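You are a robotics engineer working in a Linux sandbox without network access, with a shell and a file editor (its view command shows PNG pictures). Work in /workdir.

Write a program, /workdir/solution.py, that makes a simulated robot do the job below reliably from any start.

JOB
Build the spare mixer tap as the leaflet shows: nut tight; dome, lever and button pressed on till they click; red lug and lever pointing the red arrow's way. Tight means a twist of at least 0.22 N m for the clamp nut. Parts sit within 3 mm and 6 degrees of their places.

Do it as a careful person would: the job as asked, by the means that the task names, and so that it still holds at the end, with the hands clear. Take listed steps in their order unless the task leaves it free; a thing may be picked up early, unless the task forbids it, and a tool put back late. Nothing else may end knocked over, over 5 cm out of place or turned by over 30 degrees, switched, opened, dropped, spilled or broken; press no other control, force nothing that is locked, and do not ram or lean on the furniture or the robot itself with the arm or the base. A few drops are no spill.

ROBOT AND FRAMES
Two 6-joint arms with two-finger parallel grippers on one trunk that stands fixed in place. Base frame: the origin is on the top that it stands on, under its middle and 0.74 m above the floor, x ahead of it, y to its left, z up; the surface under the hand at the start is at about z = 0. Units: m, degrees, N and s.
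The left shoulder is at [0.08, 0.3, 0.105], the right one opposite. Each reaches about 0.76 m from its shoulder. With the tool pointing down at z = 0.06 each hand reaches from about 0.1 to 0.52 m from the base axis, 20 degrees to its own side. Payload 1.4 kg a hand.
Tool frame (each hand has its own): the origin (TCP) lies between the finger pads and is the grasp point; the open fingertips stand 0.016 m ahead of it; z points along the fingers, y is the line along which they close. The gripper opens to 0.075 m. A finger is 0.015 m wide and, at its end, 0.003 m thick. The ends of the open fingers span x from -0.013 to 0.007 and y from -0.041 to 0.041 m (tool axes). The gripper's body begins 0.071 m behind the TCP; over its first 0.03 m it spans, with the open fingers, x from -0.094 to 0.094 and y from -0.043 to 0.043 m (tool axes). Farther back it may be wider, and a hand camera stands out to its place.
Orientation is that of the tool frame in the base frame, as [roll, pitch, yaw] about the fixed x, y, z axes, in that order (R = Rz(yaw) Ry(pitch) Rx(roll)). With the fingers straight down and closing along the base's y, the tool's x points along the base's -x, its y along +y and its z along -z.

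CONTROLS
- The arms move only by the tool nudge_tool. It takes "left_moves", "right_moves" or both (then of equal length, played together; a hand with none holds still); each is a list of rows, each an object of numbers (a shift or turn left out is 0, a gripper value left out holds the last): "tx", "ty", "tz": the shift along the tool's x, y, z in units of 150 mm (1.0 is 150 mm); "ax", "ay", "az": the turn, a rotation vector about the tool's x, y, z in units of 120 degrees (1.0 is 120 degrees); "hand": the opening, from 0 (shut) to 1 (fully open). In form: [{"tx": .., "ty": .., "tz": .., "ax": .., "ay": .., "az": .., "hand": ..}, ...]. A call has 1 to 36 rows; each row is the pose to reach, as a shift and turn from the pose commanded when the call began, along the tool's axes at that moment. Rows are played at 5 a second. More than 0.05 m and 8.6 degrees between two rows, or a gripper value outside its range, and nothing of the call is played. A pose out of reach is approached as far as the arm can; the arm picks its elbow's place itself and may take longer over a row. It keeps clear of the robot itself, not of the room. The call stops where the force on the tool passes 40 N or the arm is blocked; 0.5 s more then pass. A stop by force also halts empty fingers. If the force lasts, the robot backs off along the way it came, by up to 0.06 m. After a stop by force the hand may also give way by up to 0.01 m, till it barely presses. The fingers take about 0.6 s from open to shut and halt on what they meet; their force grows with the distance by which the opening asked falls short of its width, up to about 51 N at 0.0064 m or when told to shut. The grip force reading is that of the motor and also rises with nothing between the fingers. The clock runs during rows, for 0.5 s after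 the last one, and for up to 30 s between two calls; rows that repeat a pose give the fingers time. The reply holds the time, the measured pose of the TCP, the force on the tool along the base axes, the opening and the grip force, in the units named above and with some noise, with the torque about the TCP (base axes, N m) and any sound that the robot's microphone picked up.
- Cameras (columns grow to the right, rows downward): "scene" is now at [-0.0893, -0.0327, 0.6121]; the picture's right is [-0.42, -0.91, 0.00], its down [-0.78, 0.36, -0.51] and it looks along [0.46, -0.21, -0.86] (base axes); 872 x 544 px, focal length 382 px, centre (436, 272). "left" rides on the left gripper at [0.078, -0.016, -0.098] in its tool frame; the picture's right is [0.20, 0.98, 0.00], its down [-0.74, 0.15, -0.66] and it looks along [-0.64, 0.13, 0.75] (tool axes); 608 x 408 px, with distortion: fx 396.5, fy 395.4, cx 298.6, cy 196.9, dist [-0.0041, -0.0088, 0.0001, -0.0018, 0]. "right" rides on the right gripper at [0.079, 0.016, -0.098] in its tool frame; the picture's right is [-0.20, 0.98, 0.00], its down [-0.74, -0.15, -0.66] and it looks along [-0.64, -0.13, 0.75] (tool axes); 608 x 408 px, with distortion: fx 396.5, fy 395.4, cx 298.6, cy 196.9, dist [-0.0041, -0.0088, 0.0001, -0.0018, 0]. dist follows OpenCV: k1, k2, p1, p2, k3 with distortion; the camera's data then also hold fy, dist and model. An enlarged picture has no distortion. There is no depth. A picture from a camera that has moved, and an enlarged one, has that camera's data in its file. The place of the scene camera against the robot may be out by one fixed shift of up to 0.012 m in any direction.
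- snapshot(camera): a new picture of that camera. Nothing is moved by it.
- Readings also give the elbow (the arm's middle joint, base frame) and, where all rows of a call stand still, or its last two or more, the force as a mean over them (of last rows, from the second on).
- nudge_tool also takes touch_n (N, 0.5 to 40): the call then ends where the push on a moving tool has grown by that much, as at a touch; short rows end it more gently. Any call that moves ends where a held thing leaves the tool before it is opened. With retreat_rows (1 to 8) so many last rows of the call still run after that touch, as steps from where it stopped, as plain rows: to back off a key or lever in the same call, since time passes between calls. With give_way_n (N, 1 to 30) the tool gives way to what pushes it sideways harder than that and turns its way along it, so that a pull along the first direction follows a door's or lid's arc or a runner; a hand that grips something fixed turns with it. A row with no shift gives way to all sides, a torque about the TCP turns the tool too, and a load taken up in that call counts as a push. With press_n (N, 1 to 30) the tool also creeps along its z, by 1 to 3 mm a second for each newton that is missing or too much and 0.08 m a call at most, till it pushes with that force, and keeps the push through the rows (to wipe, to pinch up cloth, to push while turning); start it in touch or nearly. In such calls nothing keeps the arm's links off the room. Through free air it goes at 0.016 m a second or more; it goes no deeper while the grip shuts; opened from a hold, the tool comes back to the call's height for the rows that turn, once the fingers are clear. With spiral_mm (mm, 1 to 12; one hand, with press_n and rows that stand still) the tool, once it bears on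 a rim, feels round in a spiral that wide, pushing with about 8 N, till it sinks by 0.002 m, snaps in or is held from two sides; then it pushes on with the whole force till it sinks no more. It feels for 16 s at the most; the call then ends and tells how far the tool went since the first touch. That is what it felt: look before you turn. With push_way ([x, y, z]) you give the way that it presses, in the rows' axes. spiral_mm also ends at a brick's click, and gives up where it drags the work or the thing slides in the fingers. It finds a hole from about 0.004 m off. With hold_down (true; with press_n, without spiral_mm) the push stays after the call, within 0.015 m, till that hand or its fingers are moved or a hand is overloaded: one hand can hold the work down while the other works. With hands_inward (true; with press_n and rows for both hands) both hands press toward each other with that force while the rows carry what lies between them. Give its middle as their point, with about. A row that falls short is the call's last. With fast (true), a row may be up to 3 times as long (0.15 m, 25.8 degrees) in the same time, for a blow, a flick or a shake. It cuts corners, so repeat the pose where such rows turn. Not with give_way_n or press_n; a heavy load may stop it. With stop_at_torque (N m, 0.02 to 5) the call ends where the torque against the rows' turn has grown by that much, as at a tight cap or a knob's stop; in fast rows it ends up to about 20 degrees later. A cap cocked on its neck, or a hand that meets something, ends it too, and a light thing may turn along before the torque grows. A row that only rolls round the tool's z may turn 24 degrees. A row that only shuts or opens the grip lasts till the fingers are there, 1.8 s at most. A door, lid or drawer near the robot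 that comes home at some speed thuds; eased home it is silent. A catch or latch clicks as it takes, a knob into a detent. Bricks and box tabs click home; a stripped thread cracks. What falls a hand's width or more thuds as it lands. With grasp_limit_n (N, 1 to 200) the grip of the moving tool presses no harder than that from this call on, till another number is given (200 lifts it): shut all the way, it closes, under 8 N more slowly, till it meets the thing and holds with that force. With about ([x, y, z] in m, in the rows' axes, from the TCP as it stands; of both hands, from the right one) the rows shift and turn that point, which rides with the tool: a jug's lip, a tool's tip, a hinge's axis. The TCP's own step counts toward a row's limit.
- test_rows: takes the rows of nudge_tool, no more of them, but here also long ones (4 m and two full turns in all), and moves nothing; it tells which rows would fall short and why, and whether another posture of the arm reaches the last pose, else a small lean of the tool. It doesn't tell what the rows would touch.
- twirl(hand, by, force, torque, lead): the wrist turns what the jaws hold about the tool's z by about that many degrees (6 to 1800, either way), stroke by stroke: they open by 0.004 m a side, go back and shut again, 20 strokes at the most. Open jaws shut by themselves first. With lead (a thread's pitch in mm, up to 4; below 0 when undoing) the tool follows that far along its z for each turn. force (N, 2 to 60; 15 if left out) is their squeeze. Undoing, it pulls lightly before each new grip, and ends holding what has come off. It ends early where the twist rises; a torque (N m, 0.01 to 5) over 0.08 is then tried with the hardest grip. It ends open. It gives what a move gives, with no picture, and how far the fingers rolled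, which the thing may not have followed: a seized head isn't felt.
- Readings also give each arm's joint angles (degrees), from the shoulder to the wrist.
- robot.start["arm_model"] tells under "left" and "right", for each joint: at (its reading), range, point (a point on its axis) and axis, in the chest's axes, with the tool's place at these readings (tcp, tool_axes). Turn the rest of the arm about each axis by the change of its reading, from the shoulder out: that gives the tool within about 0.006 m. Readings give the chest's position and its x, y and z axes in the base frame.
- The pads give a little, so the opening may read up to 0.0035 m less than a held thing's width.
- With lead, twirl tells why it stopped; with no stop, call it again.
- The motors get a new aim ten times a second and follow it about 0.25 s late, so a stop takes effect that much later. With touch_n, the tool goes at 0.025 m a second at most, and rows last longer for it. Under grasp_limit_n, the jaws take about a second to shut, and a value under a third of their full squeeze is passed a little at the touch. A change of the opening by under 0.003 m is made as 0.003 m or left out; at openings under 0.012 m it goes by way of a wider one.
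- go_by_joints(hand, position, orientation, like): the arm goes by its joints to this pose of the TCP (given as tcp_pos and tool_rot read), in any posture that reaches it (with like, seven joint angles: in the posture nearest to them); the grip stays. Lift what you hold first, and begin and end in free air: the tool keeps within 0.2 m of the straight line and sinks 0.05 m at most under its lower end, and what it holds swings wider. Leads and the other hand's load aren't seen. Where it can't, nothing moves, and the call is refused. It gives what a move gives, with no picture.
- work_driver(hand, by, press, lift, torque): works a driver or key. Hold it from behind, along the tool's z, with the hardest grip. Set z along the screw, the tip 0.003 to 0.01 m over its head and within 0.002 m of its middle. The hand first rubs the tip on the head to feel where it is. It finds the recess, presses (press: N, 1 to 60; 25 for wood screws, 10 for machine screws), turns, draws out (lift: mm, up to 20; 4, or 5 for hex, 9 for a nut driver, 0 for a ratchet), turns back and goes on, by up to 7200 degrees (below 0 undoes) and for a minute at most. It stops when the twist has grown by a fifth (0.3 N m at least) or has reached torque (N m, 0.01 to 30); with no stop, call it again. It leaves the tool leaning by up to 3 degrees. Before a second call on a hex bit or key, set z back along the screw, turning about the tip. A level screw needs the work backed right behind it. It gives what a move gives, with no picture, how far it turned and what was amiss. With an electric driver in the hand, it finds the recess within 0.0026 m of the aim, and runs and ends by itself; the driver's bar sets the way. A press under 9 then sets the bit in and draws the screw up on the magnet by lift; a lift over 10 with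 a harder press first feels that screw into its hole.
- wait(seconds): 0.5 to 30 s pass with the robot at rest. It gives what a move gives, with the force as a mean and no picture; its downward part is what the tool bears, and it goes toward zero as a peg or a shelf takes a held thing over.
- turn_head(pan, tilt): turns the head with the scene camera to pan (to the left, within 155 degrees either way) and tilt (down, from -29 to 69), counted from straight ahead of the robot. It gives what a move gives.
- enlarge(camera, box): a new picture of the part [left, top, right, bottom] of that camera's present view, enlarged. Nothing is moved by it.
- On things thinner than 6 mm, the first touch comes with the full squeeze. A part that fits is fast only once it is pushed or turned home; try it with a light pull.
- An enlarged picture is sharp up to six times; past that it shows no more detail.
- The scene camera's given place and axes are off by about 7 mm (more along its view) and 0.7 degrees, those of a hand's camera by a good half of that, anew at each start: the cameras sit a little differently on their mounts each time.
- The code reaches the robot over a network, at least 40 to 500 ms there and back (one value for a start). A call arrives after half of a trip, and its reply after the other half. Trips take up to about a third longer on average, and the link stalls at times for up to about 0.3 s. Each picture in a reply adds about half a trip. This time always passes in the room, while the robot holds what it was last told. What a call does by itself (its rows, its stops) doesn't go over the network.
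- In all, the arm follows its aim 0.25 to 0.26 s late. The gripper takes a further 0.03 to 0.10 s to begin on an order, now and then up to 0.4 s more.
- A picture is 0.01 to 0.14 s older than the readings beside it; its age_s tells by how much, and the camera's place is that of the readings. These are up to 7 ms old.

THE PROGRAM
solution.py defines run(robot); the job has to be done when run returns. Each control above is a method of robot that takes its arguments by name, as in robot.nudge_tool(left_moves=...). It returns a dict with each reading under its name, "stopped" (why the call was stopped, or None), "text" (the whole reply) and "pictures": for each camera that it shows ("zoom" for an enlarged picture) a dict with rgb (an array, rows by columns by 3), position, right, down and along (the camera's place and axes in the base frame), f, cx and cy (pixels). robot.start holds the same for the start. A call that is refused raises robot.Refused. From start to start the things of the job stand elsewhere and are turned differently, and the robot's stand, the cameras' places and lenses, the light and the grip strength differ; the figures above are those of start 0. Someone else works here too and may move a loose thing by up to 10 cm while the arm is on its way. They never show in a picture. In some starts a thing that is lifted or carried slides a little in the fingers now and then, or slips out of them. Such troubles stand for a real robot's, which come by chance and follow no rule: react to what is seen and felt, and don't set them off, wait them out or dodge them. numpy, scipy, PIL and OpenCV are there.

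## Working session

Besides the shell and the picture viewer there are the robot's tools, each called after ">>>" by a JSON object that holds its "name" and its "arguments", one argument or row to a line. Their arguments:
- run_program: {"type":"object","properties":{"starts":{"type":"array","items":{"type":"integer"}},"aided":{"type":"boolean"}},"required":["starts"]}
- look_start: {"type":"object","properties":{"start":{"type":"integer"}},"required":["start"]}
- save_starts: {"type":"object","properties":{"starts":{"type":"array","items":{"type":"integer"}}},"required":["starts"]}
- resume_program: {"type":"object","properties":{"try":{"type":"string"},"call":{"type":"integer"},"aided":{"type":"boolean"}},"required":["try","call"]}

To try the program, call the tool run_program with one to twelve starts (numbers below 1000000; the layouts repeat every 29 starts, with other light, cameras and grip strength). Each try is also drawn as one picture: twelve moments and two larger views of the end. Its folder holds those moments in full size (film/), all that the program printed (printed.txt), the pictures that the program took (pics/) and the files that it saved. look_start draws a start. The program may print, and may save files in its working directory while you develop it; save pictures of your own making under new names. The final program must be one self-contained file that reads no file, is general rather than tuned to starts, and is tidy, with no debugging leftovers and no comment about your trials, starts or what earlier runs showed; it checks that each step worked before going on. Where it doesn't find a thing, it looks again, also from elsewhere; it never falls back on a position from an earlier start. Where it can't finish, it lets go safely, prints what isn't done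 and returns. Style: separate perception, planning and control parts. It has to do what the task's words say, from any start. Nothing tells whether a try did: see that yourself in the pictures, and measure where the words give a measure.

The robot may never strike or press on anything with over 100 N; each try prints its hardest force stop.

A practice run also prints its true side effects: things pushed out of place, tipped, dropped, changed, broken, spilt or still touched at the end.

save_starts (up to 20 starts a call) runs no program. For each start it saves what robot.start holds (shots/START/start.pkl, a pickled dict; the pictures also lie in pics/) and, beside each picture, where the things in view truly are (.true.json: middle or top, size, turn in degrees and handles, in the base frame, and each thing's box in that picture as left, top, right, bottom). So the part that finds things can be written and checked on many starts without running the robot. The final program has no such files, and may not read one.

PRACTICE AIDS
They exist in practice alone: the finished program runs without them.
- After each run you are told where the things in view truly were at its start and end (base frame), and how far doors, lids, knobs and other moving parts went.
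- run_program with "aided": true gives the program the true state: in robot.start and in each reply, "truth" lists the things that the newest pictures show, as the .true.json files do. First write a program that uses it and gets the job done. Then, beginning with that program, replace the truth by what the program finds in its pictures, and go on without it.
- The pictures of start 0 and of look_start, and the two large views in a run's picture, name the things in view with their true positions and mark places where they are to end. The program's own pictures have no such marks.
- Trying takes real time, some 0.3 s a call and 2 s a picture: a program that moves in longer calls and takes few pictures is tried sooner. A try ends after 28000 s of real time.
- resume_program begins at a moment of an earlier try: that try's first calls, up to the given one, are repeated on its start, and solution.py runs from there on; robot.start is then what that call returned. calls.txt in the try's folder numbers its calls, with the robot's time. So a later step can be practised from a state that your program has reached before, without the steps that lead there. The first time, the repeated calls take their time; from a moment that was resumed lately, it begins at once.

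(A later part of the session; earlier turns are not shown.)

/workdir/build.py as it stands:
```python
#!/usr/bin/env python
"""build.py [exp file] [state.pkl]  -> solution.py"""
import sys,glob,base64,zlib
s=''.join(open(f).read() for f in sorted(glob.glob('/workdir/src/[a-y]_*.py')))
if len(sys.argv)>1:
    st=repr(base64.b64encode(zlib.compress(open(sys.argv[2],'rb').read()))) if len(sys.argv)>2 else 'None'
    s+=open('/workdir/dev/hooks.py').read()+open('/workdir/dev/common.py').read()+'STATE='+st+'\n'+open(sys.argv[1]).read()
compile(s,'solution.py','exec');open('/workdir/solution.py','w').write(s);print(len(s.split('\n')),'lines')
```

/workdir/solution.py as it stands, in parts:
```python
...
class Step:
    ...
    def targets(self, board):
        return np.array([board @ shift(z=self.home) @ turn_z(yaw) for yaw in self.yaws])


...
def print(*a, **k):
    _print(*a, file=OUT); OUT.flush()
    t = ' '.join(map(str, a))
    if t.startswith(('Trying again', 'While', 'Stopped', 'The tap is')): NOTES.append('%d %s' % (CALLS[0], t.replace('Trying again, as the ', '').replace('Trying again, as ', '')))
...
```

```bash
cd /workdir && cat src/c_vision.py src/d_kinematics.py
```

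```text
# ======================================================================================
# PERCEPTION: pictures, and fitting the outline of a known shape to their edges
# ======================================================================================

class View:
    """A picture with its lens; T is the camera's pose in the base frame as far as it is known, and fingers are
    the (mesh, pose in the camera's frame) of those that stand before a hand's camera."""

    def __init__(self, picture):
        self.rgb = np.ascontiguousarray(picture["rgb"][:, :, :3]).astype(np.uint8)
        self.height, self.width = self.rgb.shape[:2]
        self.focal = np.array([picture["f"], picture.get("fy", picture["f"])], float)
        self.centre = np.array([picture["cx"], picture["cy"]], float) - 0.5
        self.dist = np.array(picture.get("dist", np.zeros(5)), float)
        u, _, vt = np.linalg.svd(np.array([picture["right"], picture["down"], picture["along"]], float).T)
        self.T = self.told = pose(picture["position"], u @ vt)
        self.fingers, self._slopes = [], None

    def pixels(self, points):
        """Pixels of points given in the camera's frame."""
        xy = points[..., :2] / np.maximum(points[..., 2:], 1e-3)
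        if self.dist.any():
            k1, k2, p1, p2, k3 = self.dist
            x, y = xy[..., 0], xy[..., 1]
            r2 = np.minimum(x * x + y * y, 1.5)
            gain = 1 + r2 * (k1 + r2 * (k2 + r2 * k3))
            xy = np.stack([x * gain + 2 * p1 * x * y + p2 * (r2 + 2 * x * x),
                           y * gain + 2 * p2 * x * y + p1 * (r2 + 2 * y * y)], -1)
        return xy * self.focal + self.centre

    def project(self, points):
        return self.pixels(apply(inv(self.T), points))

    def inside(self, uv, border=3):
        return ((uv >= border) & (uv <= (self.width - 1 - border, self.height - 1 - border))).all(-1)

    def on_plane(self, uv, height):
        """Base-frame points at that height which show at these pixels."""
        xy = (np.asarray(uv, float) - self.centre) / self.focal
        rays = np.concatenate([xy, np.ones_like(xy[..., :1])], -1) @ self.T[:3, :3].T
        return self.T[:3, 3] + rays * (height - self.T[2, 3]) / np.minimum(rays[..., 2:], -1e-3)

    def slopes(self):
        """Colour gradients along x and y, and the size of the grain in them."""
        if self._slopes is None:
            smooth = cv2.GaussianBlur(np.sqrt(self.rgb.astype(np.float32) + 12) * 20, (0, 0), 0.9)
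            gx, gy = (cv2.Scharr(smooth, -1, dx, 1 - dx, scale=1 / 32) for dx in (1, 0))
            grain = max(0.25, float(np.median(np.linalg.norm(gx[::5, ::5], axis=2))))
            self._slopes = gx, gy, grain
        return self._slopes

    def edges_across(self, uv, normals, reach):
        """For each point the offsets and strengths (0 to 1) of the edges along its normal."""
        gx, gy, grain = self.slopes()
        steps = np.arange(-reach - 1, reach + 2, dtype=np.float32)
        where = (uv[:, None] + normals[:, None] * steps[:, None]).astype(np.float32)
        sx, sy = (cv2.remap(g, where, None, cv2.INTER_LINEAR) for g in (gx, gy))
        nx, ny = normals[:, 0, None, None], normals[:, 1, None, None]
        across = np.linalg.norm(sx * nx + sy * ny, axis=2)
        along = np.linalg.norm(sx * ny - sy * nx, axis=2)[:, 1:-1]
        before, here, after = across[:, :-2], across[:, 1:-1], across[:, 2:]
        peak = (here >= before) & (here > after)
        offsets = steps[1:-1] + np.where(peak, 0.5 * (before - after) / np.minimum(before - 2 * here + after, -1e-6), 0)
        clear = np.maximum(here - 1.5 * along - grain, 0)
        return offsets, peak * clear / (clear + 4 * grain)


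class Trace:
    """Points on the visible outline of a mesh at pose T (camera frame), evenly spaced in the picture."""

    def __init__(self, view, mesh, T, blockers=(), count=260):
        eye = inv(T)[:3, 3]
        pairs = mesh.outline(eye)
        ends = apply(T, mesh.vertices[pairs])
        ahead = (ends[:, :, 2] > 0.02).any(1)
        pairs, ends = pairs[ahead], ends[ahead]
        depth = np.maximum(ends[:, :, 2].mean(1), 0.05)
        span = np.linalg.norm(np.cross(ends[:, 1] - ends[:, 0], unit(ends.mean(1))), axis=1) / depth * view.focal[0]
        total = np.r_[0, np.cumsum(span)]
        spacing = min(max(total[-1] / (1.6 * count), 1.5), 9.0)
        marks = np.arange(spacing / 2, total[-1], spacing)
        k = np.searchsorted(total, marks) - 1
        self.pairs, self.share = pairs[k], ((marks - total[k]) / span[k])[:, None]
        points = apply(T, self.points(mesh))
        keep = view.inside(view.pixels(points)) & (points[:, 2] > 0.02)
        for other, where in ((mesh, T), *blockers):
            back = inv(where)
            if keep.any():
                keep[keep] = ~other.hides(back[:3, 3], apply(back, points[keep]))
        self.pairs, self.share, points = self.pairs[keep], self.share[keep], points[keep]
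        self.uv = view.pixels(points)
        run = unit(mesh.vertices[self.pairs[:, 1]] - mesh.vertices[self.pairs[:, 0]]) @ T[:3, :3].T
        tangents = unit(view.pixels(points + 1e-4 * run) - self.uv)
        self.normals = np.c_[-tangents[:, 1], tangents[:, 0]]
        self.spacing = spacing

    def points(self, mesh):
        return mesh.vertices[self.pairs[:, 0]] * (1 - self.share) + mesh.vertices[self.pairs[:, 1]] * self.share


class Fit:
    """Adjusts parameters until the outlines of meshes lie on the edges in pictures.

    scene(x) gives (view, mesh, pose in the camera's frame) for each thing to be matched; spread is how far
    each parameter is expected to lie from zero; blockers are (mesh, pose) that only hide things, by view if
    there are several.
    """

    def __init__(self, scene, spread, blockers=(), start=None):
        self.scene, self.spread, self.blockers = scene, np.array(spread, float), blockers
        self.x = np.zeros(len(spread)) if start is None else np.array(start, float)
        self.information = np.diag(self.spread ** -2)
        self.support, self.supports, self.count = 0.0, [], 0
        self.traces, self.hits = [], []

    def coverage(self):
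        """Length and share of the first outline that was found, where lines that fall together count once."""
        if not self.count:
            return 0.0, 0.0
        cell = max(4.0, self.traces[0].spacing)
        hit, whole = (len(np.unique(uv // cell, axis=0)) for uv in (self.traces[0].uv[self.hits[0]], self.traces[0].uv))
        return hit * cell, hit / whole

    def merit(self):
        return math.prod(self.coverage()) * self.support

    def _linearise(self):
        things = self.scene(self.x)
        traces = [Trace(view, mesh, T, self.blockers[view] if isinstance(self.blockers, dict) else self.blockers)
                  for view, mesh, T in things]
        columns = []
        for step in np.eye(len(self.x)) * 1e-5:
            columns.append(np.vstack([view.pixels(apply(T, trace.points(mesh))) - trace.uv
                                      for (view, mesh, T), trace in zip(self.scene(self.x + step), traces)]) / 1e-5)
        return things, traces, np.stack(columns, -1)

    def slide(self, reach):
        """Finds the shift in the (one) picture that best lays the outlines on its edges, and takes it up."""
        things, traces, motion = self._linearise()
        if len(motion) < 12:
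            return self
        gx, gy, grain = things[0][0].slopes()
        scale = max(1, int(reach / 22))
        size = np.sqrt((gx ** 2 + gy ** 2).sum(2))
        weight = 1 / (size + 5 * grain) ** 2
        field = np.dstack([((gx ** 2 - gy ** 2).sum(2)) * weight, 2 * (gx * gy).sum(2) * weight])
        field = cv2.GaussianBlur(field, (0, 0), 0.8 + 0.7 * scale)[::scale, ::scale]
        r = int(reach / scale) + 1
        field = np.pad(field, ((r, r + 1), (r, r + 1), (0, 0)))
        uv = np.round(np.vstack([t.uv for t in traces]) / scale).astype(int)
        nx, ny = np.vstack([t.normals for t in traces]).T
        score = np.zeros((2 * r + 1, 2 * r + 1), np.float32)
        for (u, v), way in zip(uv, np.c_[nx * nx - ny * ny, 2 * nx * ny].astype(np.float32)):
            score += field[v:v + 2 * r + 1, u:u + 2 * r + 1] @ way
        rows, cols = np.mgrid[-r:r + 1, -r:r + 1]
        best = np.unravel_index(np.argmax(score * (1 - 0.15 * (rows ** 2 + cols ** 2) / r ** 2)), score.shape)
        J = motion.reshape(-1, len(self.x))
        wanted = np.tile([cols[best] * scale, rows[best] * scale], len(uv))
        self.x += np.linalg.solve(J.T @ J / len(J) + np.diag(self.spread ** -2), J.T @ wanted / len(J))
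        return self

    def settle(self, reach=6.0, finest=0.7):
        """Draws the outlines onto the nearest edges, first loosely and then tightly."""
        prior = np.diag(self.spread ** -2)
        width = reach / 2
        while True:
            things, traces, motion = self._linearise()
            if len(motion) < 12:
                self.support, self.supports, self.count = 0.0, [0.0] * len(things), 0
                return self
            J = np.einsum("nk,nkp->np", np.vstack([t.normals for t in traces]), motion)
            found = [view.edges_across(t.uv, t.normals, int(3 * width + 2)) for (view, _, _), t in zip(things, traces)
                     if len(t.uv)]
            offsets, strength = (np.vstack(f) for f in zip(*found))
            step = np.zeros(len(self.x))
            for sigma in np.maximum(width * np.array([1, 1, 0.85, 0.7, 0.6, 0.5]), finest):
                miss = offsets - (J @ step)[:, None]
                odds = strength * np.exp(-0.5 * (miss / sigma) ** 2)
                trust = odds / (odds.sum(1, keepdims=True) + 0.12)
                weight = trust.sum(1) / (sigma ** 2 * 12)
                self.information = J.T @ (J * weight[:, None]) + prior
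                pull = J.T @ ((trust * miss).sum(1) / (sigma ** 2 * 12)) - prior @ (self.x + step)
                step += np.linalg.solve(self.information, pull)
            self.x += step
            if width <= 1.5 * finest:
                break
            width *= 0.55
        miss = np.abs(offsets - (J @ step)[:, None])
        hit = ((miss < 1.8 * finest) & (strength > 0.2)).any(1)
        parts = np.split(hit, np.cumsum([len(t.uv) for t in traces])[:-1])
        self.support, self.count = float(hit.mean()), int(hit.sum())
        self.supports = [float(p.mean()) if len(p) else 0.0 for p in parts]
        self.traces, self.hits = traces, parts
        return self


# ======================================================================================
# KINEMATICS of one arm in the frame of its own base; all functions take stacks of inputs
# ======================================================================================

ARM_BASES = {"left": shift(0.06, 0.3, 0.105), "right": shift(0.06, -0.3, 0.105)}
SHOULDER, UPPER_ARM, FOREARM, WRIST = 0.02, 0.264, (0.245, 0.06), 0.074
TOOL_OFFSET = np.array([0.044, 0.0, 0.1663])
TOOL_AXES = np.array([[0, 0, 1.0], [0, 1, 0], [-1, 0, 0]])
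JOINT_LOW = np.array([-140, -80, -66, -88, -88, -118]) * DEG
JOINT_HIGH = np.array([140, 110, 66, 88, 88, 118]) * DEG
STRAIGHT_ELBOW = math.atan2(FOREARM[1], FOREARM[0]) - math.pi / 2
JOINT_STIFFNESS = np.array([80, 80, 80, 10, 10, 10.0])


def turns(axis, angles):
    """Stack of rotation matrices about the x (0), y (1) or z (2) axis."""
    R = np.zeros(np.shape(angles) + (3, 3))
    i, j = (axis + 1) % 3, (axis + 2) % 3
    R[..., axis, axis] = 1
    R[..., i, i] = R[..., j, j] = np.cos(angles)
    R[..., j, i] = np.sin(angles)
    R[..., i, j] = -R[..., j, i]
    return R


def forward(q):
    """Tool pose, the points of shoulder, elbow, forearm end and wrist, and the axis of the fifth joint."""
    swing, upper, fore, pitch = q[..., 0], q[..., 1], q[..., 1:3].sum(-1), q[..., 1:4].sum(-1)
    out = np.cumsum([SHOULDER + 0 * upper, UPPER_ARM * np.sin(upper),
                     FOREARM[0] * np.cos(fore) + FOREARM[1] * np.sin(fore), WRIST * np.cos(pitch)], axis=0)
    high = np.cumsum([0 * upper, UPPER_ARM * np.cos(upper),
                      FOREARM[1] * np.cos(fore) - FOREARM[0] * np.sin(fore), -WRIST * np.sin(pitch)], axis=0)
    points = np.moveaxis(np.stack([out * np.cos(swing), out * np.sin(swing), high], -1), 0, -2)
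    link = turns(2, swing) @ turns(1, pitch)
    T = np.zeros(q.shape[:-1] + (4, 4))
    T[..., :3, :3] = link @ turns(2, q[..., 4]) @ turns(0, q[..., 5]) @ TOOL_AXES
    T[..., :3, 3] = points[..., 3, :] + T[..., :3, :3] @ TOOL_OFFSET
    T[..., 3, 3] = 1
    return T, points, link[..., 2]


def inverse(T, stretch=False):
    """Joint angles for tool poses; where they are out of reach, not-a-number or else the arm stretched."""
    R = T[..., :3, :3]
    wrist = T[..., :3, 3] - R @ TOOL_OFFSET
    swing = np.arctan2(wrist[..., 1], wrist[..., 0])
    M = turns(2, -swing) @ R @ TOOL_AXES.T
    pitch = np.arctan2(-M[..., 2, 0], M[..., 0, 0])
    out = np.hypot(wrist[..., 0], wrist[..., 1]) - SHOULDER - WRIST * np.cos(pitch)
    high = wrist[..., 2] + WRIST * np.sin(pitch)
    fore = math.hypot(*FOREARM)
    cosine = (out ** 2 + high ** 2 - UPPER_ARM ** 2 - fore ** 2) / (2 * UPPER_ARM * fore)
    bend = np.arccos(np.where(np.abs(cosine) <= 1, cosine, 1.0 if stretch else np.nan))
    upper = np.arctan2(out, high) - np.arctan2(fore * np.sin(bend), UPPER_ARM + fore * np.cos(bend))
    elbow = STRAIGHT_ELBOW + bend
    return np.stack([swing, upper, elbow, pitch - upper - elbow, np.arcsin(np.clip(M[..., 1, 0], -1, 1)),
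                     np.arctan2(-M[..., 1, 2], M[..., 1, 1])], -1)


def joint_margin(q):
    """Least distance of any joint from its end, or of the wrist from where the first joint would lose its say."""
    upper, fore, pitch = q[..., 1], q[..., 1:3].sum(-1), q[..., 1:4].sum(-1)
    out = SHOULDER + UPPER_ARM * np.sin(upper) + FOREARM[0] * np.cos(fore) + FOREARM[1] * np.sin(fore) \
        + WRIST * np.cos(pitch)
    return np.nan_to_num(np.minimum(np.minimum(q - JOINT_LOW, JOINT_HIGH - q).min(-1), (out - 0.05) / 0.25), nan=-9.0)


def jacobian(q, point):
    """For each joint, the shift of a point that rides on the tool and the tool's turn (6 x 6)."""
    T, points, fifth = forward(q)
    level = np.stack([-np.sin(q[..., 0]), np.cos(q[..., 0]), 0 * q[..., 0]], -1)
    axes = np.stack([UP + 0 * level, level, level, level, fifth, T[..., :3, 2]], -2)
    levers = point[..., None, :] - np.concatenate([0 * points[..., :1, :], points, points[..., 3:, :]], -2)
    return np.concatenate([np.cross(axes, levers), axes], -1)


def strain(q, wrench):
    """How far the soft joints have to be asked beyond q for a force and a torque at the tool's origin."""
    return jacobian(q, forward(q)[0][..., :3, 3]) @ wrench / JOINT_STIFFNESS


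def tool_axes(heading, lean):
    """Tool pose with the fingers down, leaning forward toward the heading."""
    return turn_z(heading) @ turn_y(-lean) @ np.diag([-1.0, 1, -1, 1])


def hand_balls():
    """Balls (x, y, z, radius in metres) that cover the hand, and which finger (-1, 0, 1) moves each."""
    finger = [(5, 1.3, 15, 1.4), (-4, 1.3, 15, 1.4), (5, 1.6, 9, 1.7), (-9, 1.6, 9, 1.7), (4.5, 2.2, 2, 2.3),
              (-16, 2.2, 2, 2.3), (3.5, 3, -7, 3.1), (-22, 3, -7, 3.1), (2.5, 4.2, -17, 4.3), (-14, 4.2, -17, 4.3),
              (-29, 4.2, -17, 4.3), (0.5, 7.2, -29, 6), (-20, 7, -29, 6), (-39, 7, -29, 6), (-1, 10.5, -42, 8),
              (-28, 10, -42, 8), (-54, 9, -45, 7), (-72, 9, -50, 7), (-3, 13, -59, 10), (-30, 13, -59, 10),
              (-60, 13, -59, 10), (-89, 10, -55, 8)]
    body = [(x, y, -78, 12) for x in (-2, -23, -44, -65, -86) for y in (-34, 0, 34)]
    body += [(-44, 0, -105, 32), (-84, 0, -98, 20), (-44, 0, -140, 32), (5, 0, -121, 10), (30, 0, -119, 13),
             (55, 0, -117, 16), (87, 14, -111, 23), (87, -14, -111, 23)]
    balls = np.array(finger + [(x, -y, z, r) for x, y, z, r in finger] + body) * MM
    return balls, np.repeat([1, -1, 0], [len(finger), len(finger), len(body)])


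HAND_BALLS, BALL_FINGER = hand_balls()
CAMERA_BALLS = np.flatnonzero(HAND_BALLS[:, 0] > 0.08)
# Balls on the links: shares of shoulder, elbow, forearm end and wrist, offset along the fifth joint, radius.
LINK_BALLS = np.array([(0.75, 0.25, 0, 0, 0, 0.045), (0.5, 0.5, 0, 0, 0, 0.045), (0.25, 0.75, 0, 0, 0, 0.045),
                       (0, 1, 0, 0, 0, 0.06), (0, 0.75, 0.25, 0, 0, 0.065), (0, 0.5, 0.5, 0, 0, 0.055),
                       (0, 0.25, 0.75, 0, 0, 0.045), (0, 0, 1, 0, 0, 0.045), (0, 0, 0, 1, 0, 0.04),
                       (0, 0, 0, 1, 0.06, 0.042)])
BALL_RADII = np.r_[HAND_BALLS[:, 3], LINK_BALLS[:, 5]]
SIGHTING_WEIGHTS = 1 / np.array([0.5 * MM] * 3 + [0.0018] * 3)


def hand_ball_centres(T, opening):
    return carried(T, HAND_BALLS[:, :3] + np.multiply.outer(np.multiply.outer(opening, BALL_FINGER), (0, 0.5, 0)))


def ball_centres(q, opening):
    """Centres of the balls that cover hand and links."""
    T, points, fifth = forward(q)
    links = LINK_BALLS[:, :4] @ points + LINK_BALLS[:, 4:5] * fifth[..., None, :]
    return np.concatenate([hand_ball_centres(T, opening), links], -2)


def dip(T, level):
    """How far the fingertips of tools at these poses reach below a level."""
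    tips = np.array([(FINGER_SECTIONS[-1][1], 0, FINGER_SECTIONS[-1][0]), (FINGER_FRONT, 0, FINGER_SECTIONS[-1][0])])
    return np.maximum(level - carried(T, tips * MM)[..., 2].min(-1), 0)


class ArmModel:
    """One arm as it truly stands: its base, joint zeros and camera mount differ from what it reports. The base takes up
    a shift that comes with the wrist's false zero; the foot is where the arm stands on the table."""

    SPREAD = np.r_[0.018, 0.012, 0.004, 0.012, 0.015, 0.015,
                   1e-4, 0.008, 0.008, 0.05, 0.05, 0.05,
                   0.0005, 0.0005, 0.0005, 0.004, 0.004, 0.004]

    def __init__(self, side, mount):
        self.side = side
        self.reset(mount)

    def reset(self, mount):
        self.seen_mount, self.sightings = mount, []
        self.adopt(np.zeros(len(self.SPREAD)))

    def adopt(self, x):
        self.x = x
        self.base, self.zeros, self.mount = moved(ARM_BASES[self.side], x[:6]), x[6:12], moved(self.seen_mount, x[12:])
        self.foot = shift(x=-0.255 * self.zeros[3]) @ self.base

    def tool(self, q):
        """True tool poses at these joint readings."""
        return self.base @ forward(q + self.zeros)[0]

    def joints(self, T):
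        """Joint readings at which the tool truly has these poses."""
        return inverse(inv(self.base) @ T) - self.zeros

    def margin(self, q):
        return np.minimum(joint_margin(q), joint_margin(q + self.zeros))

    def balls(self, q, opening):
        return apply(self.base, ball_centres(q + self.zeros, opening))

    def sensitivity(self, q, point):
        """How much each unknown shows, in standard errors, in a view of a point from each set of joints."""
        x, cameras = self.x, []
        for step in np.vstack([0 * x, np.diag(self.SPREAD) * 0.01]):
            self.adopt(x + step)
            cameras.append(self.tool(q) @ self.mount)
        self.adopt(x)
        D = np.array(cameras[1:]) @ np.linalg.inv(cameras[0])
        effect = np.concatenate([D[..., :3, :3] @ point + D[..., :3, 3] - point, D[..., (2, 0, 1), (1, 2, 0)]], -1)
        return (effect * SIGHTING_WEIGHTS * 100).transpose(1, 2, 0)

    def learn(self, q, seen, truth, weights):
        """Takes in that a thing with the pose truth showed at the pose seen (camera frame), and refits."""
        self.sightings.append((q, seen, truth, weights))
        qs, seens, truths, weights = (np.array(column) for column in zip(*self.sightings))

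        def misses(x):
            self.adopt(x)
            T = self.tool(qs) @ self.mount @ seens
            turn = Rotation.from_matrix(T[:, :3, :3] @ truths[:, :3, :3].transpose(0, 2, 1)).as_rotvec()
            miss = (np.c_[T[:, :3, 3] - truths[:, :3, 3], turn] * weights).ravel()
            return np.r_[miss / (1 + (miss / 2.5) ** 2) ** 0.25, x / self.SPREAD]

        self.adopt(least_squares(misses, self.x, x_scale=self.SPREAD, max_nfev=15).x)
```

```bash
cd /workdir && cat src/e_finding.py src/e_locating.py
```

```text
# ======================================================================================
# PERCEPTION: finding things on the mat by their colours
# ======================================================================================

# Warmth (log red over blue) and greenness of each paint against the mat under the same light, and their spreads.
PAINTS = {"mat": (0, 0, 0.16, 0.055), "grey": (0.08, -0.16, 0.15, 0.055), "wood": (0.62, -0.1, 0.2, 0.07),
          "brass": (1.0, 0.1, 0.28, 0.09), "red": (1.15, -0.6, 0.4, 0.22), "blue": (-0.65, -0.16, 0.25, 0.1)}
CELL, TABLE_CORNER, TABLE_CELLS = 0.003, np.array([-0.3, -1.0]), (420, 668)
CORNERS = np.vstack([np.eye(3), -np.eye(3)])
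FIXTURES = (BOARD, LEAFLET, STAND, REST)


def lattice(xs, ys, z):
    return np.array([(x, y, z) for x in xs for y in ys], float)


def circle(radius, z, count=10):
    a = np.arange(count) * 2 * math.pi / count
    return np.c_[radius * np.cos(a), radius * np.sin(a), np.full(count, z)]


def rim(x0, x1, half_width, z):
    """Points along the four sides of a rectangle."""
    along, across = np.linspace(x0, x1, 6)[1:-1], np.linspace(-half_width, half_width, 6)[1:-1]
    return np.vstack([lattice(along, (-half_width, half_width), z), lattice((x0, x1), across, z)])


class Pattern:
    """How a thing is told from the mat. Each form is an attitude in which it may lie, with the paints at groups of
    points (millimetres) on it and round it; period is the yaw in degrees over which they differ. Its edges, or a
    red mark, then have to tell between as many yaws as it has fronts; least is the share of them that must show.
    After a fall it may also lie with one of its ups on top: directions in its frame as (tilt, heading) in degrees."""

    def __init__(self, shape, forms, period=1, fronts=1, mark=None, count=1, least=0.5, ups=()):
        self.shape, self.forms, self.count, self.least = shape, forms, count, least
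        self.lies = [turn_z(yaw * DEG) @ turn_y(-tilt * DEG) @ turn_z(-heading * DEG) for tilt, heading in ((0, 0), *ups)
                     for yaw in range(0, 360 if tilt % 180 else period, 30 if shape.radius < 0.04 else 15)]
        self.round, pitch = period == fronts == 1, 7.5 if shape.radius > 0.1 else 15
        self.yaws = np.arange(0, period, pitch) * DEG
        self.turns = np.array([0, -0.4, 0.4] if period > 1 else [0]) * pitch * DEG
        self.fronts = [pose(shape.middle) @ turn_z(k * 2 * math.pi / fronts) @ pose(-shape.middle) for k in range(fronts)]
        self.mark = None if mark is None else np.array(mark, float) * MM

    def nearest(self, T, expected):
        """The pose T, for a round thing turned about its axis to suit another pose."""
        return T @ turn_z(yaw_of(inv(T) @ expected)) if self.round else T


def form(on, around, attitude=np.eye(4)):
    return attitude, *([(paint, np.array(points, float) * MM) for paint, points in groups] for groups in (on, around))


def plate_forms(paint, top):
    return [form([(paint, lattice((-17, 17), (-108, -75, -42, 42, 75, 108), top))],
                 [("not grey", lattice((-40, 40), (-90, -30, 30, 90), top)),
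                  ("not grey", lattice((-10, 10), (-138, 138), top))], shift(z=height * MM)) for height in (14, 0)]


def spout_form(height, roll, pitch):
    attitude = shift(z=height * MM) @ turn_x(roll * DEG) @ turn_y(pitch * DEG)
    path, level = np.array(SPOUT_PATH), attitude[:2, :3]
    x, z = (np.interp(np.arange(0.8, 8, 0.6) ** 1.6 / 8 ** 0.6, np.arange(len(path)), c) for c in path.T[:2])
    along = np.c_[x, 0 * x, z]
    ahead = unit(level @ (along[5] - along[0])) @ level
    aside = np.cross(attitude[2, :3], ahead)
    hub = [(0, 0, 21) + 46 * (ahead * math.cos(a) + aside * math.sin(a)) for a in np.arange(90, 271, 45) * DEG]
    return form([("grey", along), ("grey", np.vstack([circle(22, z, 6) for z in (10, 34)]))],
                [("not grey", np.vstack([along[:8] + 30 * aside, along[:8] - 30 * aside])),
                 ("not grey", np.vstack([hub, along[-3] + 42 * ahead]))], attitude)


BOARD_PATTERN = Pattern(BOARD, [form([("light", lattice((-66, -35, 35, 66), (-135, -70, 70, 135), DECK)),
                                      ("brass", [(0, 0, z) for z in (50, 62, 80, 90)])],
                                     [("not grey", rim(-94, 94, 164, DECK))])], 180, fronts=2, mark=[(60, 0, DECK + 0.3)])
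PATTERNS = [
    Pattern(LEAFLET, [form([("grey", lattice((-88 + 0.58 * z,), (-195, -100, 0, 100, 195), z + 8)) for z in (3, 45)],
                           [("mat", lattice((-110,), (-190, -100, 0, 100, 190), 0)),
                            *(("mat", lattice((-90, -70, -50), (side * 228,), 12)) for side in (-1, 1))])], 360),
    Pattern(STAND, [form([("wood", lattice((-26, 30, 80, 130, 184), (-26, 0, 26), 14))],
                         [("not wood", rim(-48, 206, 50, 14))])], 180, fronts=2),
    Pattern(REST, [form([("wood", points) for points in shown], [("not wood", lattice((-100, -12, 12, 100), (-88, 88), 12))])
                   for shown in ((lattice((-80, -10, 0, 10, 80), (-62, 62), 12), lattice((0,), (-40, -20, 0, 20, 40), 5)),
                                 (lattice((-80, -60, -40, 40, 60, 80), (-62, 62), 12),))], 180, least=0.27),
    Pattern(PLATE, plate_forms("light", 11), 180),
    Pattern(GASKET, plate_forms("dark", 4), 180),
    Pattern(SPOUT, [spout_form(*lie) for lie in ((14, 0, 0), (18, 0, 17), (12.3, 0, 30), (20, 45, 30), (20, -45, 30),
                                                 (25, 92, 30), (25, -92, 30))], 360, ups=((90, 92), (90, -92), (152, 0))),
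    Pattern(NUT, [form([("brass", circle(16, 16))], [("not brass", circle(34, 10))])], ups=((90, 0), (180, 0))),
    Pattern(CARTRIDGE, [form([("blue", np.vstack([circle(7, 9, 5), circle(11, 22, 5)]))], [("not blue", circle(30, 12))])],
            fronts=12, mark=[(15.5, 0, 21.9), (16.9, 0, 16), (15.5, 2.8, 16), (15.5, -2.8, 16)],
            ups=((90, 0), (90, 125), (90, -125))),
    Pattern(BUTTON, [form([("red", circle(4, 8, 5))], [("mat", circle(20, 5))])], ups=((90, 0), (180, 0))),
    Pattern(LEVER, [form([("grey", circle(11, 20, 8)), ("grey", [(x, 0, 12 + 0.3 * x) for x in (28, 38, 48, 58)])],
                         [("not grey", circle(32, 12)[2:9]), ("not grey", lattice((42, 58), (-20, 20), 26))])], 360,
            ups=((90, 101), (90, -101), (115, 95), (115, -95), (156, 78), (156, -78), (175, 0))),
    Pattern(DOME, [form([("grey", np.vstack([circle(17, 24), circle(20, 12)]))], [("not grey", circle(40, 13))])],
            ups=((93, 0), (180, 0))),
    Pattern(RING, [form([("light", circle(21.5, 6, 14))], [("mat", circle(6, 4, 4)), ("mat", circle(34, 4, 14))])], count=2)]
PATTERN_OF = {pattern.shape: pattern for pattern in PATTERNS}


def likeness(form_, T, sample):
    """How well the paints suit a form at pose T, from 0 to 1; sample gives a paint's likelihood at a point."""
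    return math.prod((sum(sample(paint, p) for p in apply(T, points)) / len(points) + 0.03) ** (0.5 / len(groups))
                     for groups in form_[1:] for paint, points in groups)


def tints(rgb, blur):
    """Brightness, warmth and greenness of a picture's colours, as logarithms."""
    r, g, b = np.moveaxis(np.log(cv2.GaussianBlur(rgb.astype(np.float32), (0, 0), blur) + 8), -1, 0)
    return np.stack([(r + g + b) / 3, r - b, g - (r + b) / 2], -1)


def redness(view, mesh, T, points):
    """Whether one of some points of a thing shows red (1) or none does (-1); 0 where the thing itself hides them."""
    uv = view.project(apply(T, points))
    shown = uv[view.inside(uv) & ~mesh.hides(apply(inv(T), view.T[:3, 3]), points)]
    return max((1 if tints(cv2.getRectSubPix(view.rgb, (5, 5), tuple(map(float, pixel))), 0.3)[..., 2].mean() < -0.2
                else -1 for pixel in shown), default=0)


class Chart:
    """A view sorted into paints, and which of its pixels are taken up by what is known already."""

    def __init__(self, view):
        self.view, self.least = view, 0.62
        tint = tints(view.rgb, 0.6)
        green = cv2.erode(((tint[..., 2] > 0.1) & (np.abs(tint[..., 1] - 0.08) < 0.42)).astype(np.float32), None)
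        small = cv2.resize(np.dstack([tint * green[..., None], green]), None, fx=0.25, fy=0.25,
                           interpolation=cv2.INTER_AREA)
        mat = cv2.resize(sum(weight * cv2.GaussianBlur(small, (0, 0), blur) for blur, weight in
                             ((2, 1), (6, 0.1), (20, 0.01), (60, 0.001))), (view.width, view.height))
        mat = mat[..., :3] / (mat[..., 3:] + 1e-12)
        bright, warm, greenness = np.moveaxis(tint - mat, -1, 0)
        vivid = 0.18 / np.clip(mat[..., 2], 0.12, 0.24)
        odds = {name: np.exp(-0.5 * (((warm * vivid - w) / dw) ** 2 + ((greenness * vivid - g) / dg) ** 2))
                for name, (w, g, dw, dg) in PAINTS.items()}
        total = sum(odds.values()) + 0.004
        self.paints = {name: value / total for name, value in odds.items()}
        self.paints["light"] = self.paints["grey"] * np.clip(0.5 + 3 * (bright - 0.05), 0, 1)
        self.paints["dark"] = self.paints["grey"] - self.paints["light"]
        self.ground = view.on_plane(np.dstack(np.mgrid[:view.height, :view.width][::-1]), 0)[..., :2]
        self.hidden = np.linalg.norm(self.ground, axis=2) > 2.5

    def cover(self, outlines, nearest=0.015):
        """Mask of the convex hulls of sets of points, as far as they lie ahead of the camera."""
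        mask = np.zeros(self.hidden.shape, np.uint8)
        for points in outlines:
            points = apply(inv(self.view.T), points)
            ahead, behind = points[points[:, 2] > nearest], points[points[:, 2] <= nearest, None]
            cuts = ahead + (behind - ahead) * (ahead[:, 2:] - nearest) / (ahead[:, 2:] - behind[..., 2:])
            if len(ahead):
                corners = np.round(self.view.pixels(np.vstack([ahead, *cuts]))).astype(np.int32)
                cv2.fillConvexPoly(mask, cv2.convexHull(corners), 1)
        return mask

    def hide(self, mesh, T):
        faces = apply(T, mesh.vertices)[mesh.faces[mesh.facing(apply(inv(T), self.view.T[:3, 3]))]]
        self.hidden |= cv2.dilate(self.cover(faces), None) > 0

    def hide_robot(self, solids):
        """Hides the large patches within the rough outline of the robot, but not small things beside it."""
        eye = self.view.T[:3, 3]
        rough = self.cover(skin_of(solid) for solid in solids if norm(solid[0][:3, 3] - eye) > 0.15)
        patches = cv2.connectedComponents(rough & (self.paints["mat"] < 0.5), connectivity=4)[1]
        pixel_areas = (((self.ground - eye[:2]) ** 2).sum(2) + eye[2] ** 2) / self.view.focal[0] ** 2
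        self.hidden |= (patches > 0) & (np.bincount(patches.ravel(), pixel_areas.ravel())[patches] > 0.067 ** 2)

    def keep_changes(self, before):
        """Takes for mat all that looks as it did in an earlier view from the same place."""
        change = tints(self.view.rgb, 0.8) - tints(before.rgb, 0.8)
        changed = np.clip((np.linalg.norm(change - np.median(change, axis=(0, 1)), axis=2) - 0.05) / 0.06, 0, 1)
        self.paints = {name: changed * paint + (name == "mat") * (1 - changed) for name, paint in self.paints.items()}
        self.least = 0.48

    def hide_beyond(self, borders):
        self.hidden |= (self.ground @ borders[:, :2].T + borders[:, 2] > -0.01).any(2)

    def shows(self, points, paint=None):
        """Which of the points are in plain view, and have that paint if one is given."""
        points = apply(inv(self.view.T), points)
        uv = self.view.pixels(points)
        seen = self.view.inside(uv) & (points[:, 2] > 0.02)
        pixels = tuple(np.round(uv[seen]).astype(int).T[::-1])
        seen[seen] = ~self.hidden[pixels] & (paint is None or self.paints[paint][pixels] > 0.5)
        return seen

    @staticmethod
    def unknown(paint):
        """What counts for a paint where it cannot be seen."""
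        return 0.55 if paint.startswith(("not", "mat")) else 0.3

    def image(self, paint):
        """How likely a paint is at each pixel."""
        name = paint.removeprefix("not ")
        return np.where(self.hidden, self.unknown(paint), self.paints[name] if name == paint else 1 - self.paints[name])

    def layer(self, paint, height):
        """The same for each cell of the table, at that height."""
        back, (fx, fy), (cx, cy) = inv(self.view.T), self.view.focal, self.view.centre
        plane = np.c_[back[:3, 0] * CELL, back[:3, 1] * CELL, apply(back, np.r_[TABLE_CORNER, height])]
        return cv2.warpPerspective(self.image(paint).astype(np.float32),
                                   np.array([[fx, 0, cx], [0, fy, cy], [0, 0, 1]]) @ plane, TABLE_CELLS,
                                   flags=cv2.INTER_LINEAR | cv2.WARP_INVERSE_MAP, borderValue=self.unknown(paint))

    def match(self, pattern, T):
        """How well the paints suit the thing at this pose."""
        image = functools.cache(self.image)

        def sample(paint, point):
            uv = self.view.project(point)
            return image(paint)[round(uv[1]), round(uv[0])] if self.view.inside(uv) else self.unknown(paint)

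        return max(likeness(form_, T, sample) for form_ in pattern.forms)

    def mat_points(self):
        """Points on the borders of the mat as far as it shows."""
        green = cv2.morphologyEx((self.layer("mat", 0) > 0.7).astype(np.uint8), cv2.MORPH_OPEN, np.ones((7, 7)))
        patches = [c[:, 0] for c in cv2.findContours(green, cv2.RETR_EXTERNAL, cv2.CHAIN_APPROX_SIMPLE)[0]
                   if cv2.contourArea(c) * CELL ** 2 > 0.004]
        return np.vstack([np.zeros((0, 2)), *patches]) * CELL + TABLE_CORNER

    def search(self, pattern):
        """Yields, the likeliest place first, the poses in which the thing may lie there."""
        (width, height), pad, scores, yaws = TABLE_CELLS, 110, [], []

        @functools.cache
        def layer(paint, level):
            return np.pad(self.layer(paint, level * 0.004), pad)

        def sample(paint, point):
            x, y = pad + np.round(point[:2] / CELL).astype(int)
            return layer(paint, round(point[2] / 0.004))[y:y + height, x:x + width]

        def centred(T):
            return shift(*-apply(T, pattern.shape.middle)[:2]) @ T

        for form_ in pattern.forms:
            maps = np.array([likeness(form_, centred(turn_z(yaw) @ form_[0]), sample) for yaw in pattern.yaws])
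            scores.append(maps.max(0))
            yaws.append(maps.argmax(0))
        scores = np.array(scores)
        while scores.max() > self.least:
            _, row, column = np.unravel_index(scores.argmax(), scores.shape)
            near = np.hypot(*np.ogrid[-row:height - row, -column:width - column]) * CELL < 0.012 + pattern.shape.radius / 3
            poses = []
            for score, yaw, form_ in zip(scores * near, yaws, pattern.forms):
                row, column = np.unravel_index(score.argmax(), score.shape)
                if score.max() > scores.max() - 0.12:
                    poses.append(shift(*TABLE_CORNER + (column * CELL, row * CELL))
                                 @ centred(turn_z(pattern.yaws[yaw[row, column]]) @ form_[0]))
            yield poses, scores.max()
            scores[:, near] = 0


def best_front(view, pattern, poses, spread, blockers, reach):
    """Fits a thing from each of these poses, turned to each of its fronts; gives the best pose and its fit."""
    found, mesh = [], pattern.shape.mesh
    for T in poses:
        for front in pattern.fronts:
            T_fit, fit = locate(view, mesh, T @ front, spread, blockers, reach, pattern.turns)
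            red = 0 if pattern.mark is None else redness(view, mesh, T_fit, pattern.mark)
            found.append((fit.count * fit.support * 1.3 ** red, T_fit, fit))
    return max(found, key=lambda entry: entry[0])[1:]


def shake(view, shape, T, fit, blockers, reach):
    """Tries a poor fit again from other attitudes, as a fallen part may lie askew; gives the best pose and its fit."""
    chance, middle = np.random.default_rng(0), pose(shape.middle)
    mesh, found = shape.mesh.at(inv(middle)), (T, fit)
    for _ in range(20):
        if not 0.2 < found[1].support < 0.68:
            break
        start = moved(found[0] @ middle, np.r_[0, 0, 0, chance.normal(0, 7 * DEG, 3)])
        other, trial = locate(view, mesh, start, [0.015] * 3 + [0.2] * 3, blockers, reach)
        if trial.merit() > 1.05 * found[1].merit():
            found = other @ inv(middle), trial
    return found if found[1].support > max(0.55, fit.support + 0.1) else (T, fit)


def grounded(shape, T, eye, supports):
    """The pose near T, along the line of sight, at which a thing rests on the mat or on one of these solids."""
    middle = apply(T, shape.middle)
    if tilt_of(T) < 2.5 * DEG:
        T = pose(middle) @ turn_z(yaw_of(T)) @ pose(-shape.middle)
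    drops = np.arange(-0.05, 0.03, 0.0005)
    shifts = np.outer(drops, (middle - eye) / (eye - middle)[2])
    supports = [(where, half - (0.003, 0.003, 0), max(0, rounding - 0.003)) for where, half, rounding in supports]
    points = apply(T, np.vstack([skin_of(solid, 0.005) for solid in shape.solids])) + shifts[:, None]
    gaps = np.minimum(points[..., 2], distance(supports, points)).min(1)
    return pose(shifts[np.argmin((drops / 0.007) ** 2 + np.minimum(gaps / 0.0005, 4.5) ** 2)]) @ T


def best_lie(view, pattern, poses, blockers, reach):
    """Fits a part that has tumbled to near one of these poses; gives the best pose and its fit."""
    shape, balance = pattern.shape, pose(pattern.shape.balance)
    mesh, spread = shape.mesh.at(inv(balance)), [reach, reach, 0.008, 0.05, 0.05, 0.2]
    places = {round(T[2, 3] / 0.016): pose(apply(T, shape.balance)) for T in reversed(poses)}.values()
    T, fit = max((locate(view, mesh, place @ lie, spread, blockers, reach) for place in places for lie in pattern.lies),
                 key=lambda found: found[1].merit() * (1.04 if tilt_of(found[0]) < 20 * DEG else 1))
    if pattern.mark is None:
        return T @ inv(balance), fit
    return best_front(view, pattern, [T @ inv(balance)], [0.002] * 3 + [0.1] * 3, blockers, 0.003)


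def identify(view, pattern, poses, blockers, supports, fallen):
    """The best of these poses for a thing after fitting it to the edges of a close view, and the fit. A part that may
    have fallen is tried in all the ways in which it can lie."""
    shape = pattern.shape
    reach, tilt = min(0.02, 0.006 + shape.radius / 12), 0.12 if shape is SPOUT else 0.015
    spread = [reach, reach, 0.008, tilt, tilt, 1e-4 if pattern.round else 0.01 / shape.radius]
    T, fit = best_front(view, pattern, poses, spread, blockers, reach)
    if shape in FIXTURES:
        ray = apply(T, shape.middle) - view.T[:3, 3]
        return pose(T[:3, 3] - ray * T[2, 3] / ray[2]) @ turn_z(yaw_of(T)), fit
    if fallen:
        other, trial = best_lie(view, pattern, poses, blockers, 0.009 + shape.radius / 4)
        if trial.merit() > 1.04 * fit.merit():
            T, fit = other, trial
    if fallen or shape is SPOUT:
        T, fit = shake(view, shape, T, fit, blockers, reach)
    return grounded(shape, T, view.T[:3, 3], supports), fit


def mat_borders(points):
    """The rectangle round points of the mat, as four (outward x, outward y, minus distance from the origin)."""
    corners = cv2.boxPoints(cv2.minAreaRect(points.astype(np.float32))).astype(float)
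    outward = unit((corners + np.roll(corners, 1, axis=0)) / 2 - corners.mean(0))
    return np.c_[outward, -(outward * corners).sum(1)]


# ======================================================================================
# PERCEPTION: exact poses of the fingers, the tap and the parts in a hand camera's view
# ======================================================================================

POST_MARK = shift(z=0.08)


def best_of(fits):
    return max(fits, key=lambda fit: fit.count * fit.support)


def find_mount(told, views):
    """Pose of a hand's camera in its tool frame, from (view, opening) pairs that show the fingers; and the fit."""
    fingers = [(view, fingers_at(opening)) for view, opening in views]

    def scene(count):
        return lambda x: [(view, mesh, inv(moved(told, x))) for view, mesh in fingers[:count]]

    spread = [0.005] * 3 + [0.006] * 3
    rough = [Fit(scene(1), spread, start=np.r_[depth * told[:3, 2], 0, 0, 0]).slide(45).settle(12)
             for depth in np.arange(-4, 5) * 0.005]
    fit = best_of(Fit(scene(len(fingers)), spread, start=first.x).settle(8) for first in rough)
    return moved(told, fit.x), fit


def sight_board(view, board, blockers, rough):
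    """The board's pose in the camera's frame and the fit, where the camera's own pose is in doubt."""
    guess = inv(view.T) @ board.T

    def scene(x):
        return [(view, BOARD.mesh, twist(x) @ guess)]

    spread = [0.008] * 3 + [0.04] * 3
    fit = best_of(Fit(scene, spread, blockers, start=[0, 0, 0, 0, 0, roll]).slide(95 if rough else 30).settle(10)
                  for roll in ((-0.08, -0.04, 0, 0.04, 0.08) if rough else (-0.02, 0.02)))
    return twist(fit.x) @ guess, fit


def locate(view, mesh, T, spread, blockers, reach, turns_=(0,)):
    """Pose of a thing that lies within about reach of T, and the fit; turns_ are yaws to start from."""
    back = inv(view.T)
    pixels = reach * view.focal[0] / norm(T[:3, 3] - view.T[:3, 3])

    def scene(x):
        return [(view, mesh, back @ moved(T, x))]

    fit = best_of(Fit(scene, spread, blockers, start=[0, 0, 0, 0, 0, yaw]).slide(pixels).settle(max(6, pixels / 4))
                  for yaw in turns_)
    return moved(T, fit.x), fit


def surroundings(T, shape, reach):
    """Points that span the part of a thing near its axis, and some room round it."""
    near = shape.skin[np.linalg.norm(shape.skin[:, :2], axis=1) < 0.075]
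    return (apply(T, near)[:, None] + np.vstack([np.eye(3), -np.eye(3)]) * reach).reshape(-1, 3)


class Sight:
    """A view of a hand: the tool's pose in the camera's frame, and what may hide the part in its fingers."""

    def __init__(self, view, tool, opening, blockers=()):
        self.view, self.tool, self.blockers = view, tool, [(fingers_at(opening), tool), *blockers]


def slid(held, x):
    """The pose in the tool's frame of a part that has moved between the pads."""
    pivot = pose(FINGERTIP * 0.6)
    return pivot @ twist(x) @ inv(pivot) @ held


def squared(held):
    """The same for a part that is held by two flats: they lie against the pads, which fixes its yaw."""
    return held @ turn_z((math.atan2(held[1, 1], held[1, 0]) + math.pi / 4) % (math.pi / 2) - math.pi / 4)


def locate_held(sight, shape, held, reach):
    """Pose in the tool's frame of a part between the fingers, and the fit."""
    pixels = reach * sight.view.focal[0] / norm(sight.tool[:3, 3])
    spread = [0.003, 0.002, 0.003, 0.06, 0.12, 0.06] if shape is SPOUT else [reach / 2, 0.0005, reach / 2, 0.02, 0.12, 0.03]

    def fit_from(swing):
        return Fit(lambda x: [(sight.view, shape.mesh, sight.tool @ slid(held, x))], spread, sight.blockers,
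                   [0, 0, 0, 0, swing, 0]).slide(pixels).settle(max(6, pixels / 2))

    fit = fit_from(0)
    if fit.support < 0.85:
        swings = (-0.2, -0.12, -0.06, 0.06, 0.12, 0.2) + ((-0.4, -0.3, 0.3, 0.4) if fit.support < 0.6 else ())
        fit = best_of([fit, *map(fit_from, swings)])
    return slid(held, fit.x), fit


def triangulate(first, second, shape, held):
    """The same from two views, where the first has left in doubt the part's yaw and how far it is beyond the tap;
    also gives the shift of the hand (in its own frame) that makes up for the latter."""
    ray, axis = unit(held[:3, 3] - inv(first.tool)[:3, 3]), held[:3, 2]

    def fit_from(depth, yaw):
        return Fit(lambda x: [(first.view, shape.mesh, first.tool @ slid(held, x[:6])),
                              (second.view, shape.mesh, second.tool @ pose(x[6] * ray) @ slid(held, x[:6]))],
                   [0.002] * 3 + [0.05] * 3 + [0.005], {sight.view: sight.blockers for sight in (first, second)},
                   np.r_[0, 0, 0, yaw * axis, depth]).settle(6)

    fit = best_of(fit_from(k * (0.003 if shape is SPOUT else 0.0016), 0) for k in range(-3, 4))
    if shape is LEVER:
        fit = best_of([fit] + [fit_from(fit.x[6], yaw) for yaw in (-0.12, -0.06, 0.06, 0.12)])
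    return slid(held, fit.x[:6]), fit.x[6] * ray, fit


def locate_tap(view, board, tap, height, blockers, reach):
    """The board's pose as the tap shows round that height in a view, and the fit."""
    back, mark = inv(view.T), board @ shift(z=height)
    pixels = reach * view.focal[0] / norm(mark[:3, 3] - view.T[:3, 3])
    fit = Fit(lambda x: [(view, tap, back @ moved(mark, x) @ shift(z=-height))], [0.3 * reach] * 3 + [0.004] * 3,
              view.fingers + [(mesh, back @ T) for mesh, T in blockers]).slide(pixels).settle(max(6, pixels / 2))
    return moved(mark, fit.x) @ shift(z=-height), fit


def locate_fit(views, board, tap, height, shape, tool, held, opening, reach):
    """The board's pose as it shows in the first view, and a held part's pose in the tool's frame as it shows
    against the tap in all of them; the latter is None unless both are found."""
    def tap_in(view, hand, part, within):
        return locate_tap(view, board, tap, height, [(fingers_at(opening), hand), (shape.mesh, hand @ part)], within)

    def sight(view, shown):
        return Sight(view, inv(view.T) @ shown @ inv(seen) @ tool, opening,
                     view.fingers + [(tap, inv(view.T) @ shown)])

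    seen, tap_fit = tap_in(views[0], tool, held, reach)
    found, part_fit = locate_held(sight(views[0], seen), shape, held, reach * (3 if shape is SPOUT else 1))
    if norm(offset(held, found)[:3]) > 1.5 * MM:
        seen, tap_fit = tap_in(views[0], tool, found, reach)
    if part_fit.support < 0.45 or tap_fit.support < 0.3:
        return seen, None
    for view in views[1:]:
        shown, tap_fit = tap_in(view, board @ inv(seen) @ tool, found, 0.009)
        if tap_fit.support > 0.35:
            better, beyond, fit = triangulate(sight(views[0], seen), sight(view, shown), shape, found)
            if fit.supports[0] > 0.7 * part_fit.support and fit.supports[1] > 0.4 and fit.hits[1].sum() > 25:
                seen, found = pose(-tool[:3, :3] @ beyond) @ seen, better
    return seen, squared(found) if shape is CARTRIDGE else found


def locate_on_tap(view, board, tap, shape, homes, swing, blockers):
    """A part's pose in the board's frame, starting from each of several, and the share of its outline found."""
    back = inv(view.T)
    body = Fit(lambda x: [(view, tap, back @ shift(*x) @ board)], [0.0015] * 3,
               blockers + [(shape.mesh, back @ board @ homes[0])]).slide(14).settle(6)
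    where, found = back @ shift(*body.x) @ board, []
    for T in homes:
        fit = Fit(lambda x: [(view, shape.mesh, where @ moved(T, x))], [0.0004, 0.0004, 0.002, 0.015, 0.015, swing],
                  blockers + [(tap, where)]).settle(7)
        found.append((moved(T, fit.x), fit))
    return max(found, key=lambda pair: pair[1].count * pair[1].support)
```

```bash
cd /workdir && python build.py && python - <<'E'
import ast,re,collections
s=open('solution.py').read()
t=ast.parse(s)
names=collections.Counter(re.findall(r'[A-Za-z_][A-Za-z_0-9]*',s))
for n in ast.walk(t):
    if isinstance(n,(ast.FunctionDef,ast.ClassDef)) and names[n.name]<2: print('unused def',n.name)
for n in t.body:
    if isinstance(n,ast.Assign):
        for x in ast.walk(n.targets[0]):
            if isinstance(x,ast.Name) and names[x.id]<2: print('unused const',x.id)
# unused locals and args
for f in ast.walk(t):
    if isinstance(f,ast.FunctionDef):
        st={x.id for x in ast.walk(f) if isinstance(x,ast.Name) and isinstance(x.ctx,ast.Store)}|{a.arg for a in f.args.args}
        ld={x.id for x in ast.walk(f) if isinstance(x,ast.Name) and isinstance(x.ctx,ast.Load)}
        u=[x for x in st-ld if not x.startswith('_') and x!='self']
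        if u: print(f.name,u)
# attributes stored never loaded
sa={x.attr for x in ast.walk(t) if isinstance(x,ast.Attribute) and isinstance(x.ctx,ast.Store)}
la={x.attr for x in ast.walk(t) if isinstance(x,ast.Attribute) and isinstance(x.ctx,ast.Load)}
print('attrs',sa-la)
print(max(len(l) for l in s.split('\n')), sum(len(l)>120 for l in s.split('\n')))
E
grep -n "print(\|open(\|truth\|#" solution.py | grep -v "=====" | cut -c1-170
```

```text
3227 lines
unused def __add__
attrs set()
130 33
10:# GEOMETRY: poses are 4x4 matrices, lengths are metres, angles are radians
189:# SHAPES of the parts, the fixtures and the fingers, in millimetres
190:# A part's frame has its origin under its axis and x toward its lug, handle or nozzle.
352:# Sections of a finger: z, back edge x, inner face y at the back and at the front, outer face y at the front.
375:# PERCEPTION: pictures, and fitting the outline of a known shape to their edges
571:# KINEMATICS of one arm in the frame of its own base; all functions take stacks of inputs
672:# Balls on the links: shares of shoulder, elbow, forearm end and wrist, offset along the fifth joint, radius.
744:    def learn(self, q, seen, truth, weights):
745:        """Takes in that a thing with the pose truth showed at the pose seen (camera frame), and refits."""
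746:        self.sightings.append((q, seen, truth, weights))
747:        qs, seens, truths, weights = (np.array(column) for column in zip(*self.sightings))
752:            turn = Rotation.from_matrix(T[:, :3, :3] @ truths[:, :3, :3].transpose(0, 2, 1)).as_rotvec()
753:            miss = (np.c_[T[:, :3, 3] - truths[:, :3, 3], turn] * weights).ravel()
760:# PERCEPTION: finding things on the mat by their colours
763:# Warmth (log red over blue) and greenness of each paint against the mat under the same light, and their spreads.
1091:# PERCEPTION: exact poses of the fingers, the tap and the parts in a hand camera's view
1246:# PLANNING: the room and the free paths through it
1600:# PLANNING: the leaflet's steps, and the grasps with which each part gets home
2056:# CONTROL: the robot's calls, and moving one hand along joint paths
2307:# CONTROL: the skills from which the job is put together
2386:    # ---------------------------------------------------------------- taking and setting down
2539:    # ---------------------------------------------------------------- fitting
2691:    # ---------------------------------------------------------------- turning
2756:# PERCEPTION: keeping the room up to date
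3023:# THE JOB: the leaflet's steps in their order, each checked and tried again where it failed
3061:                print(f"While clearing up, {trouble}.")
3065:        print(f"Trying again, as {trouble}.")
3072:            print(f"While looking round, {more}.")
3216:        print(f"Stopped, as {trouble}. Not done: {', '.join(left)}.")
3224:        print("The tap is built.")
```

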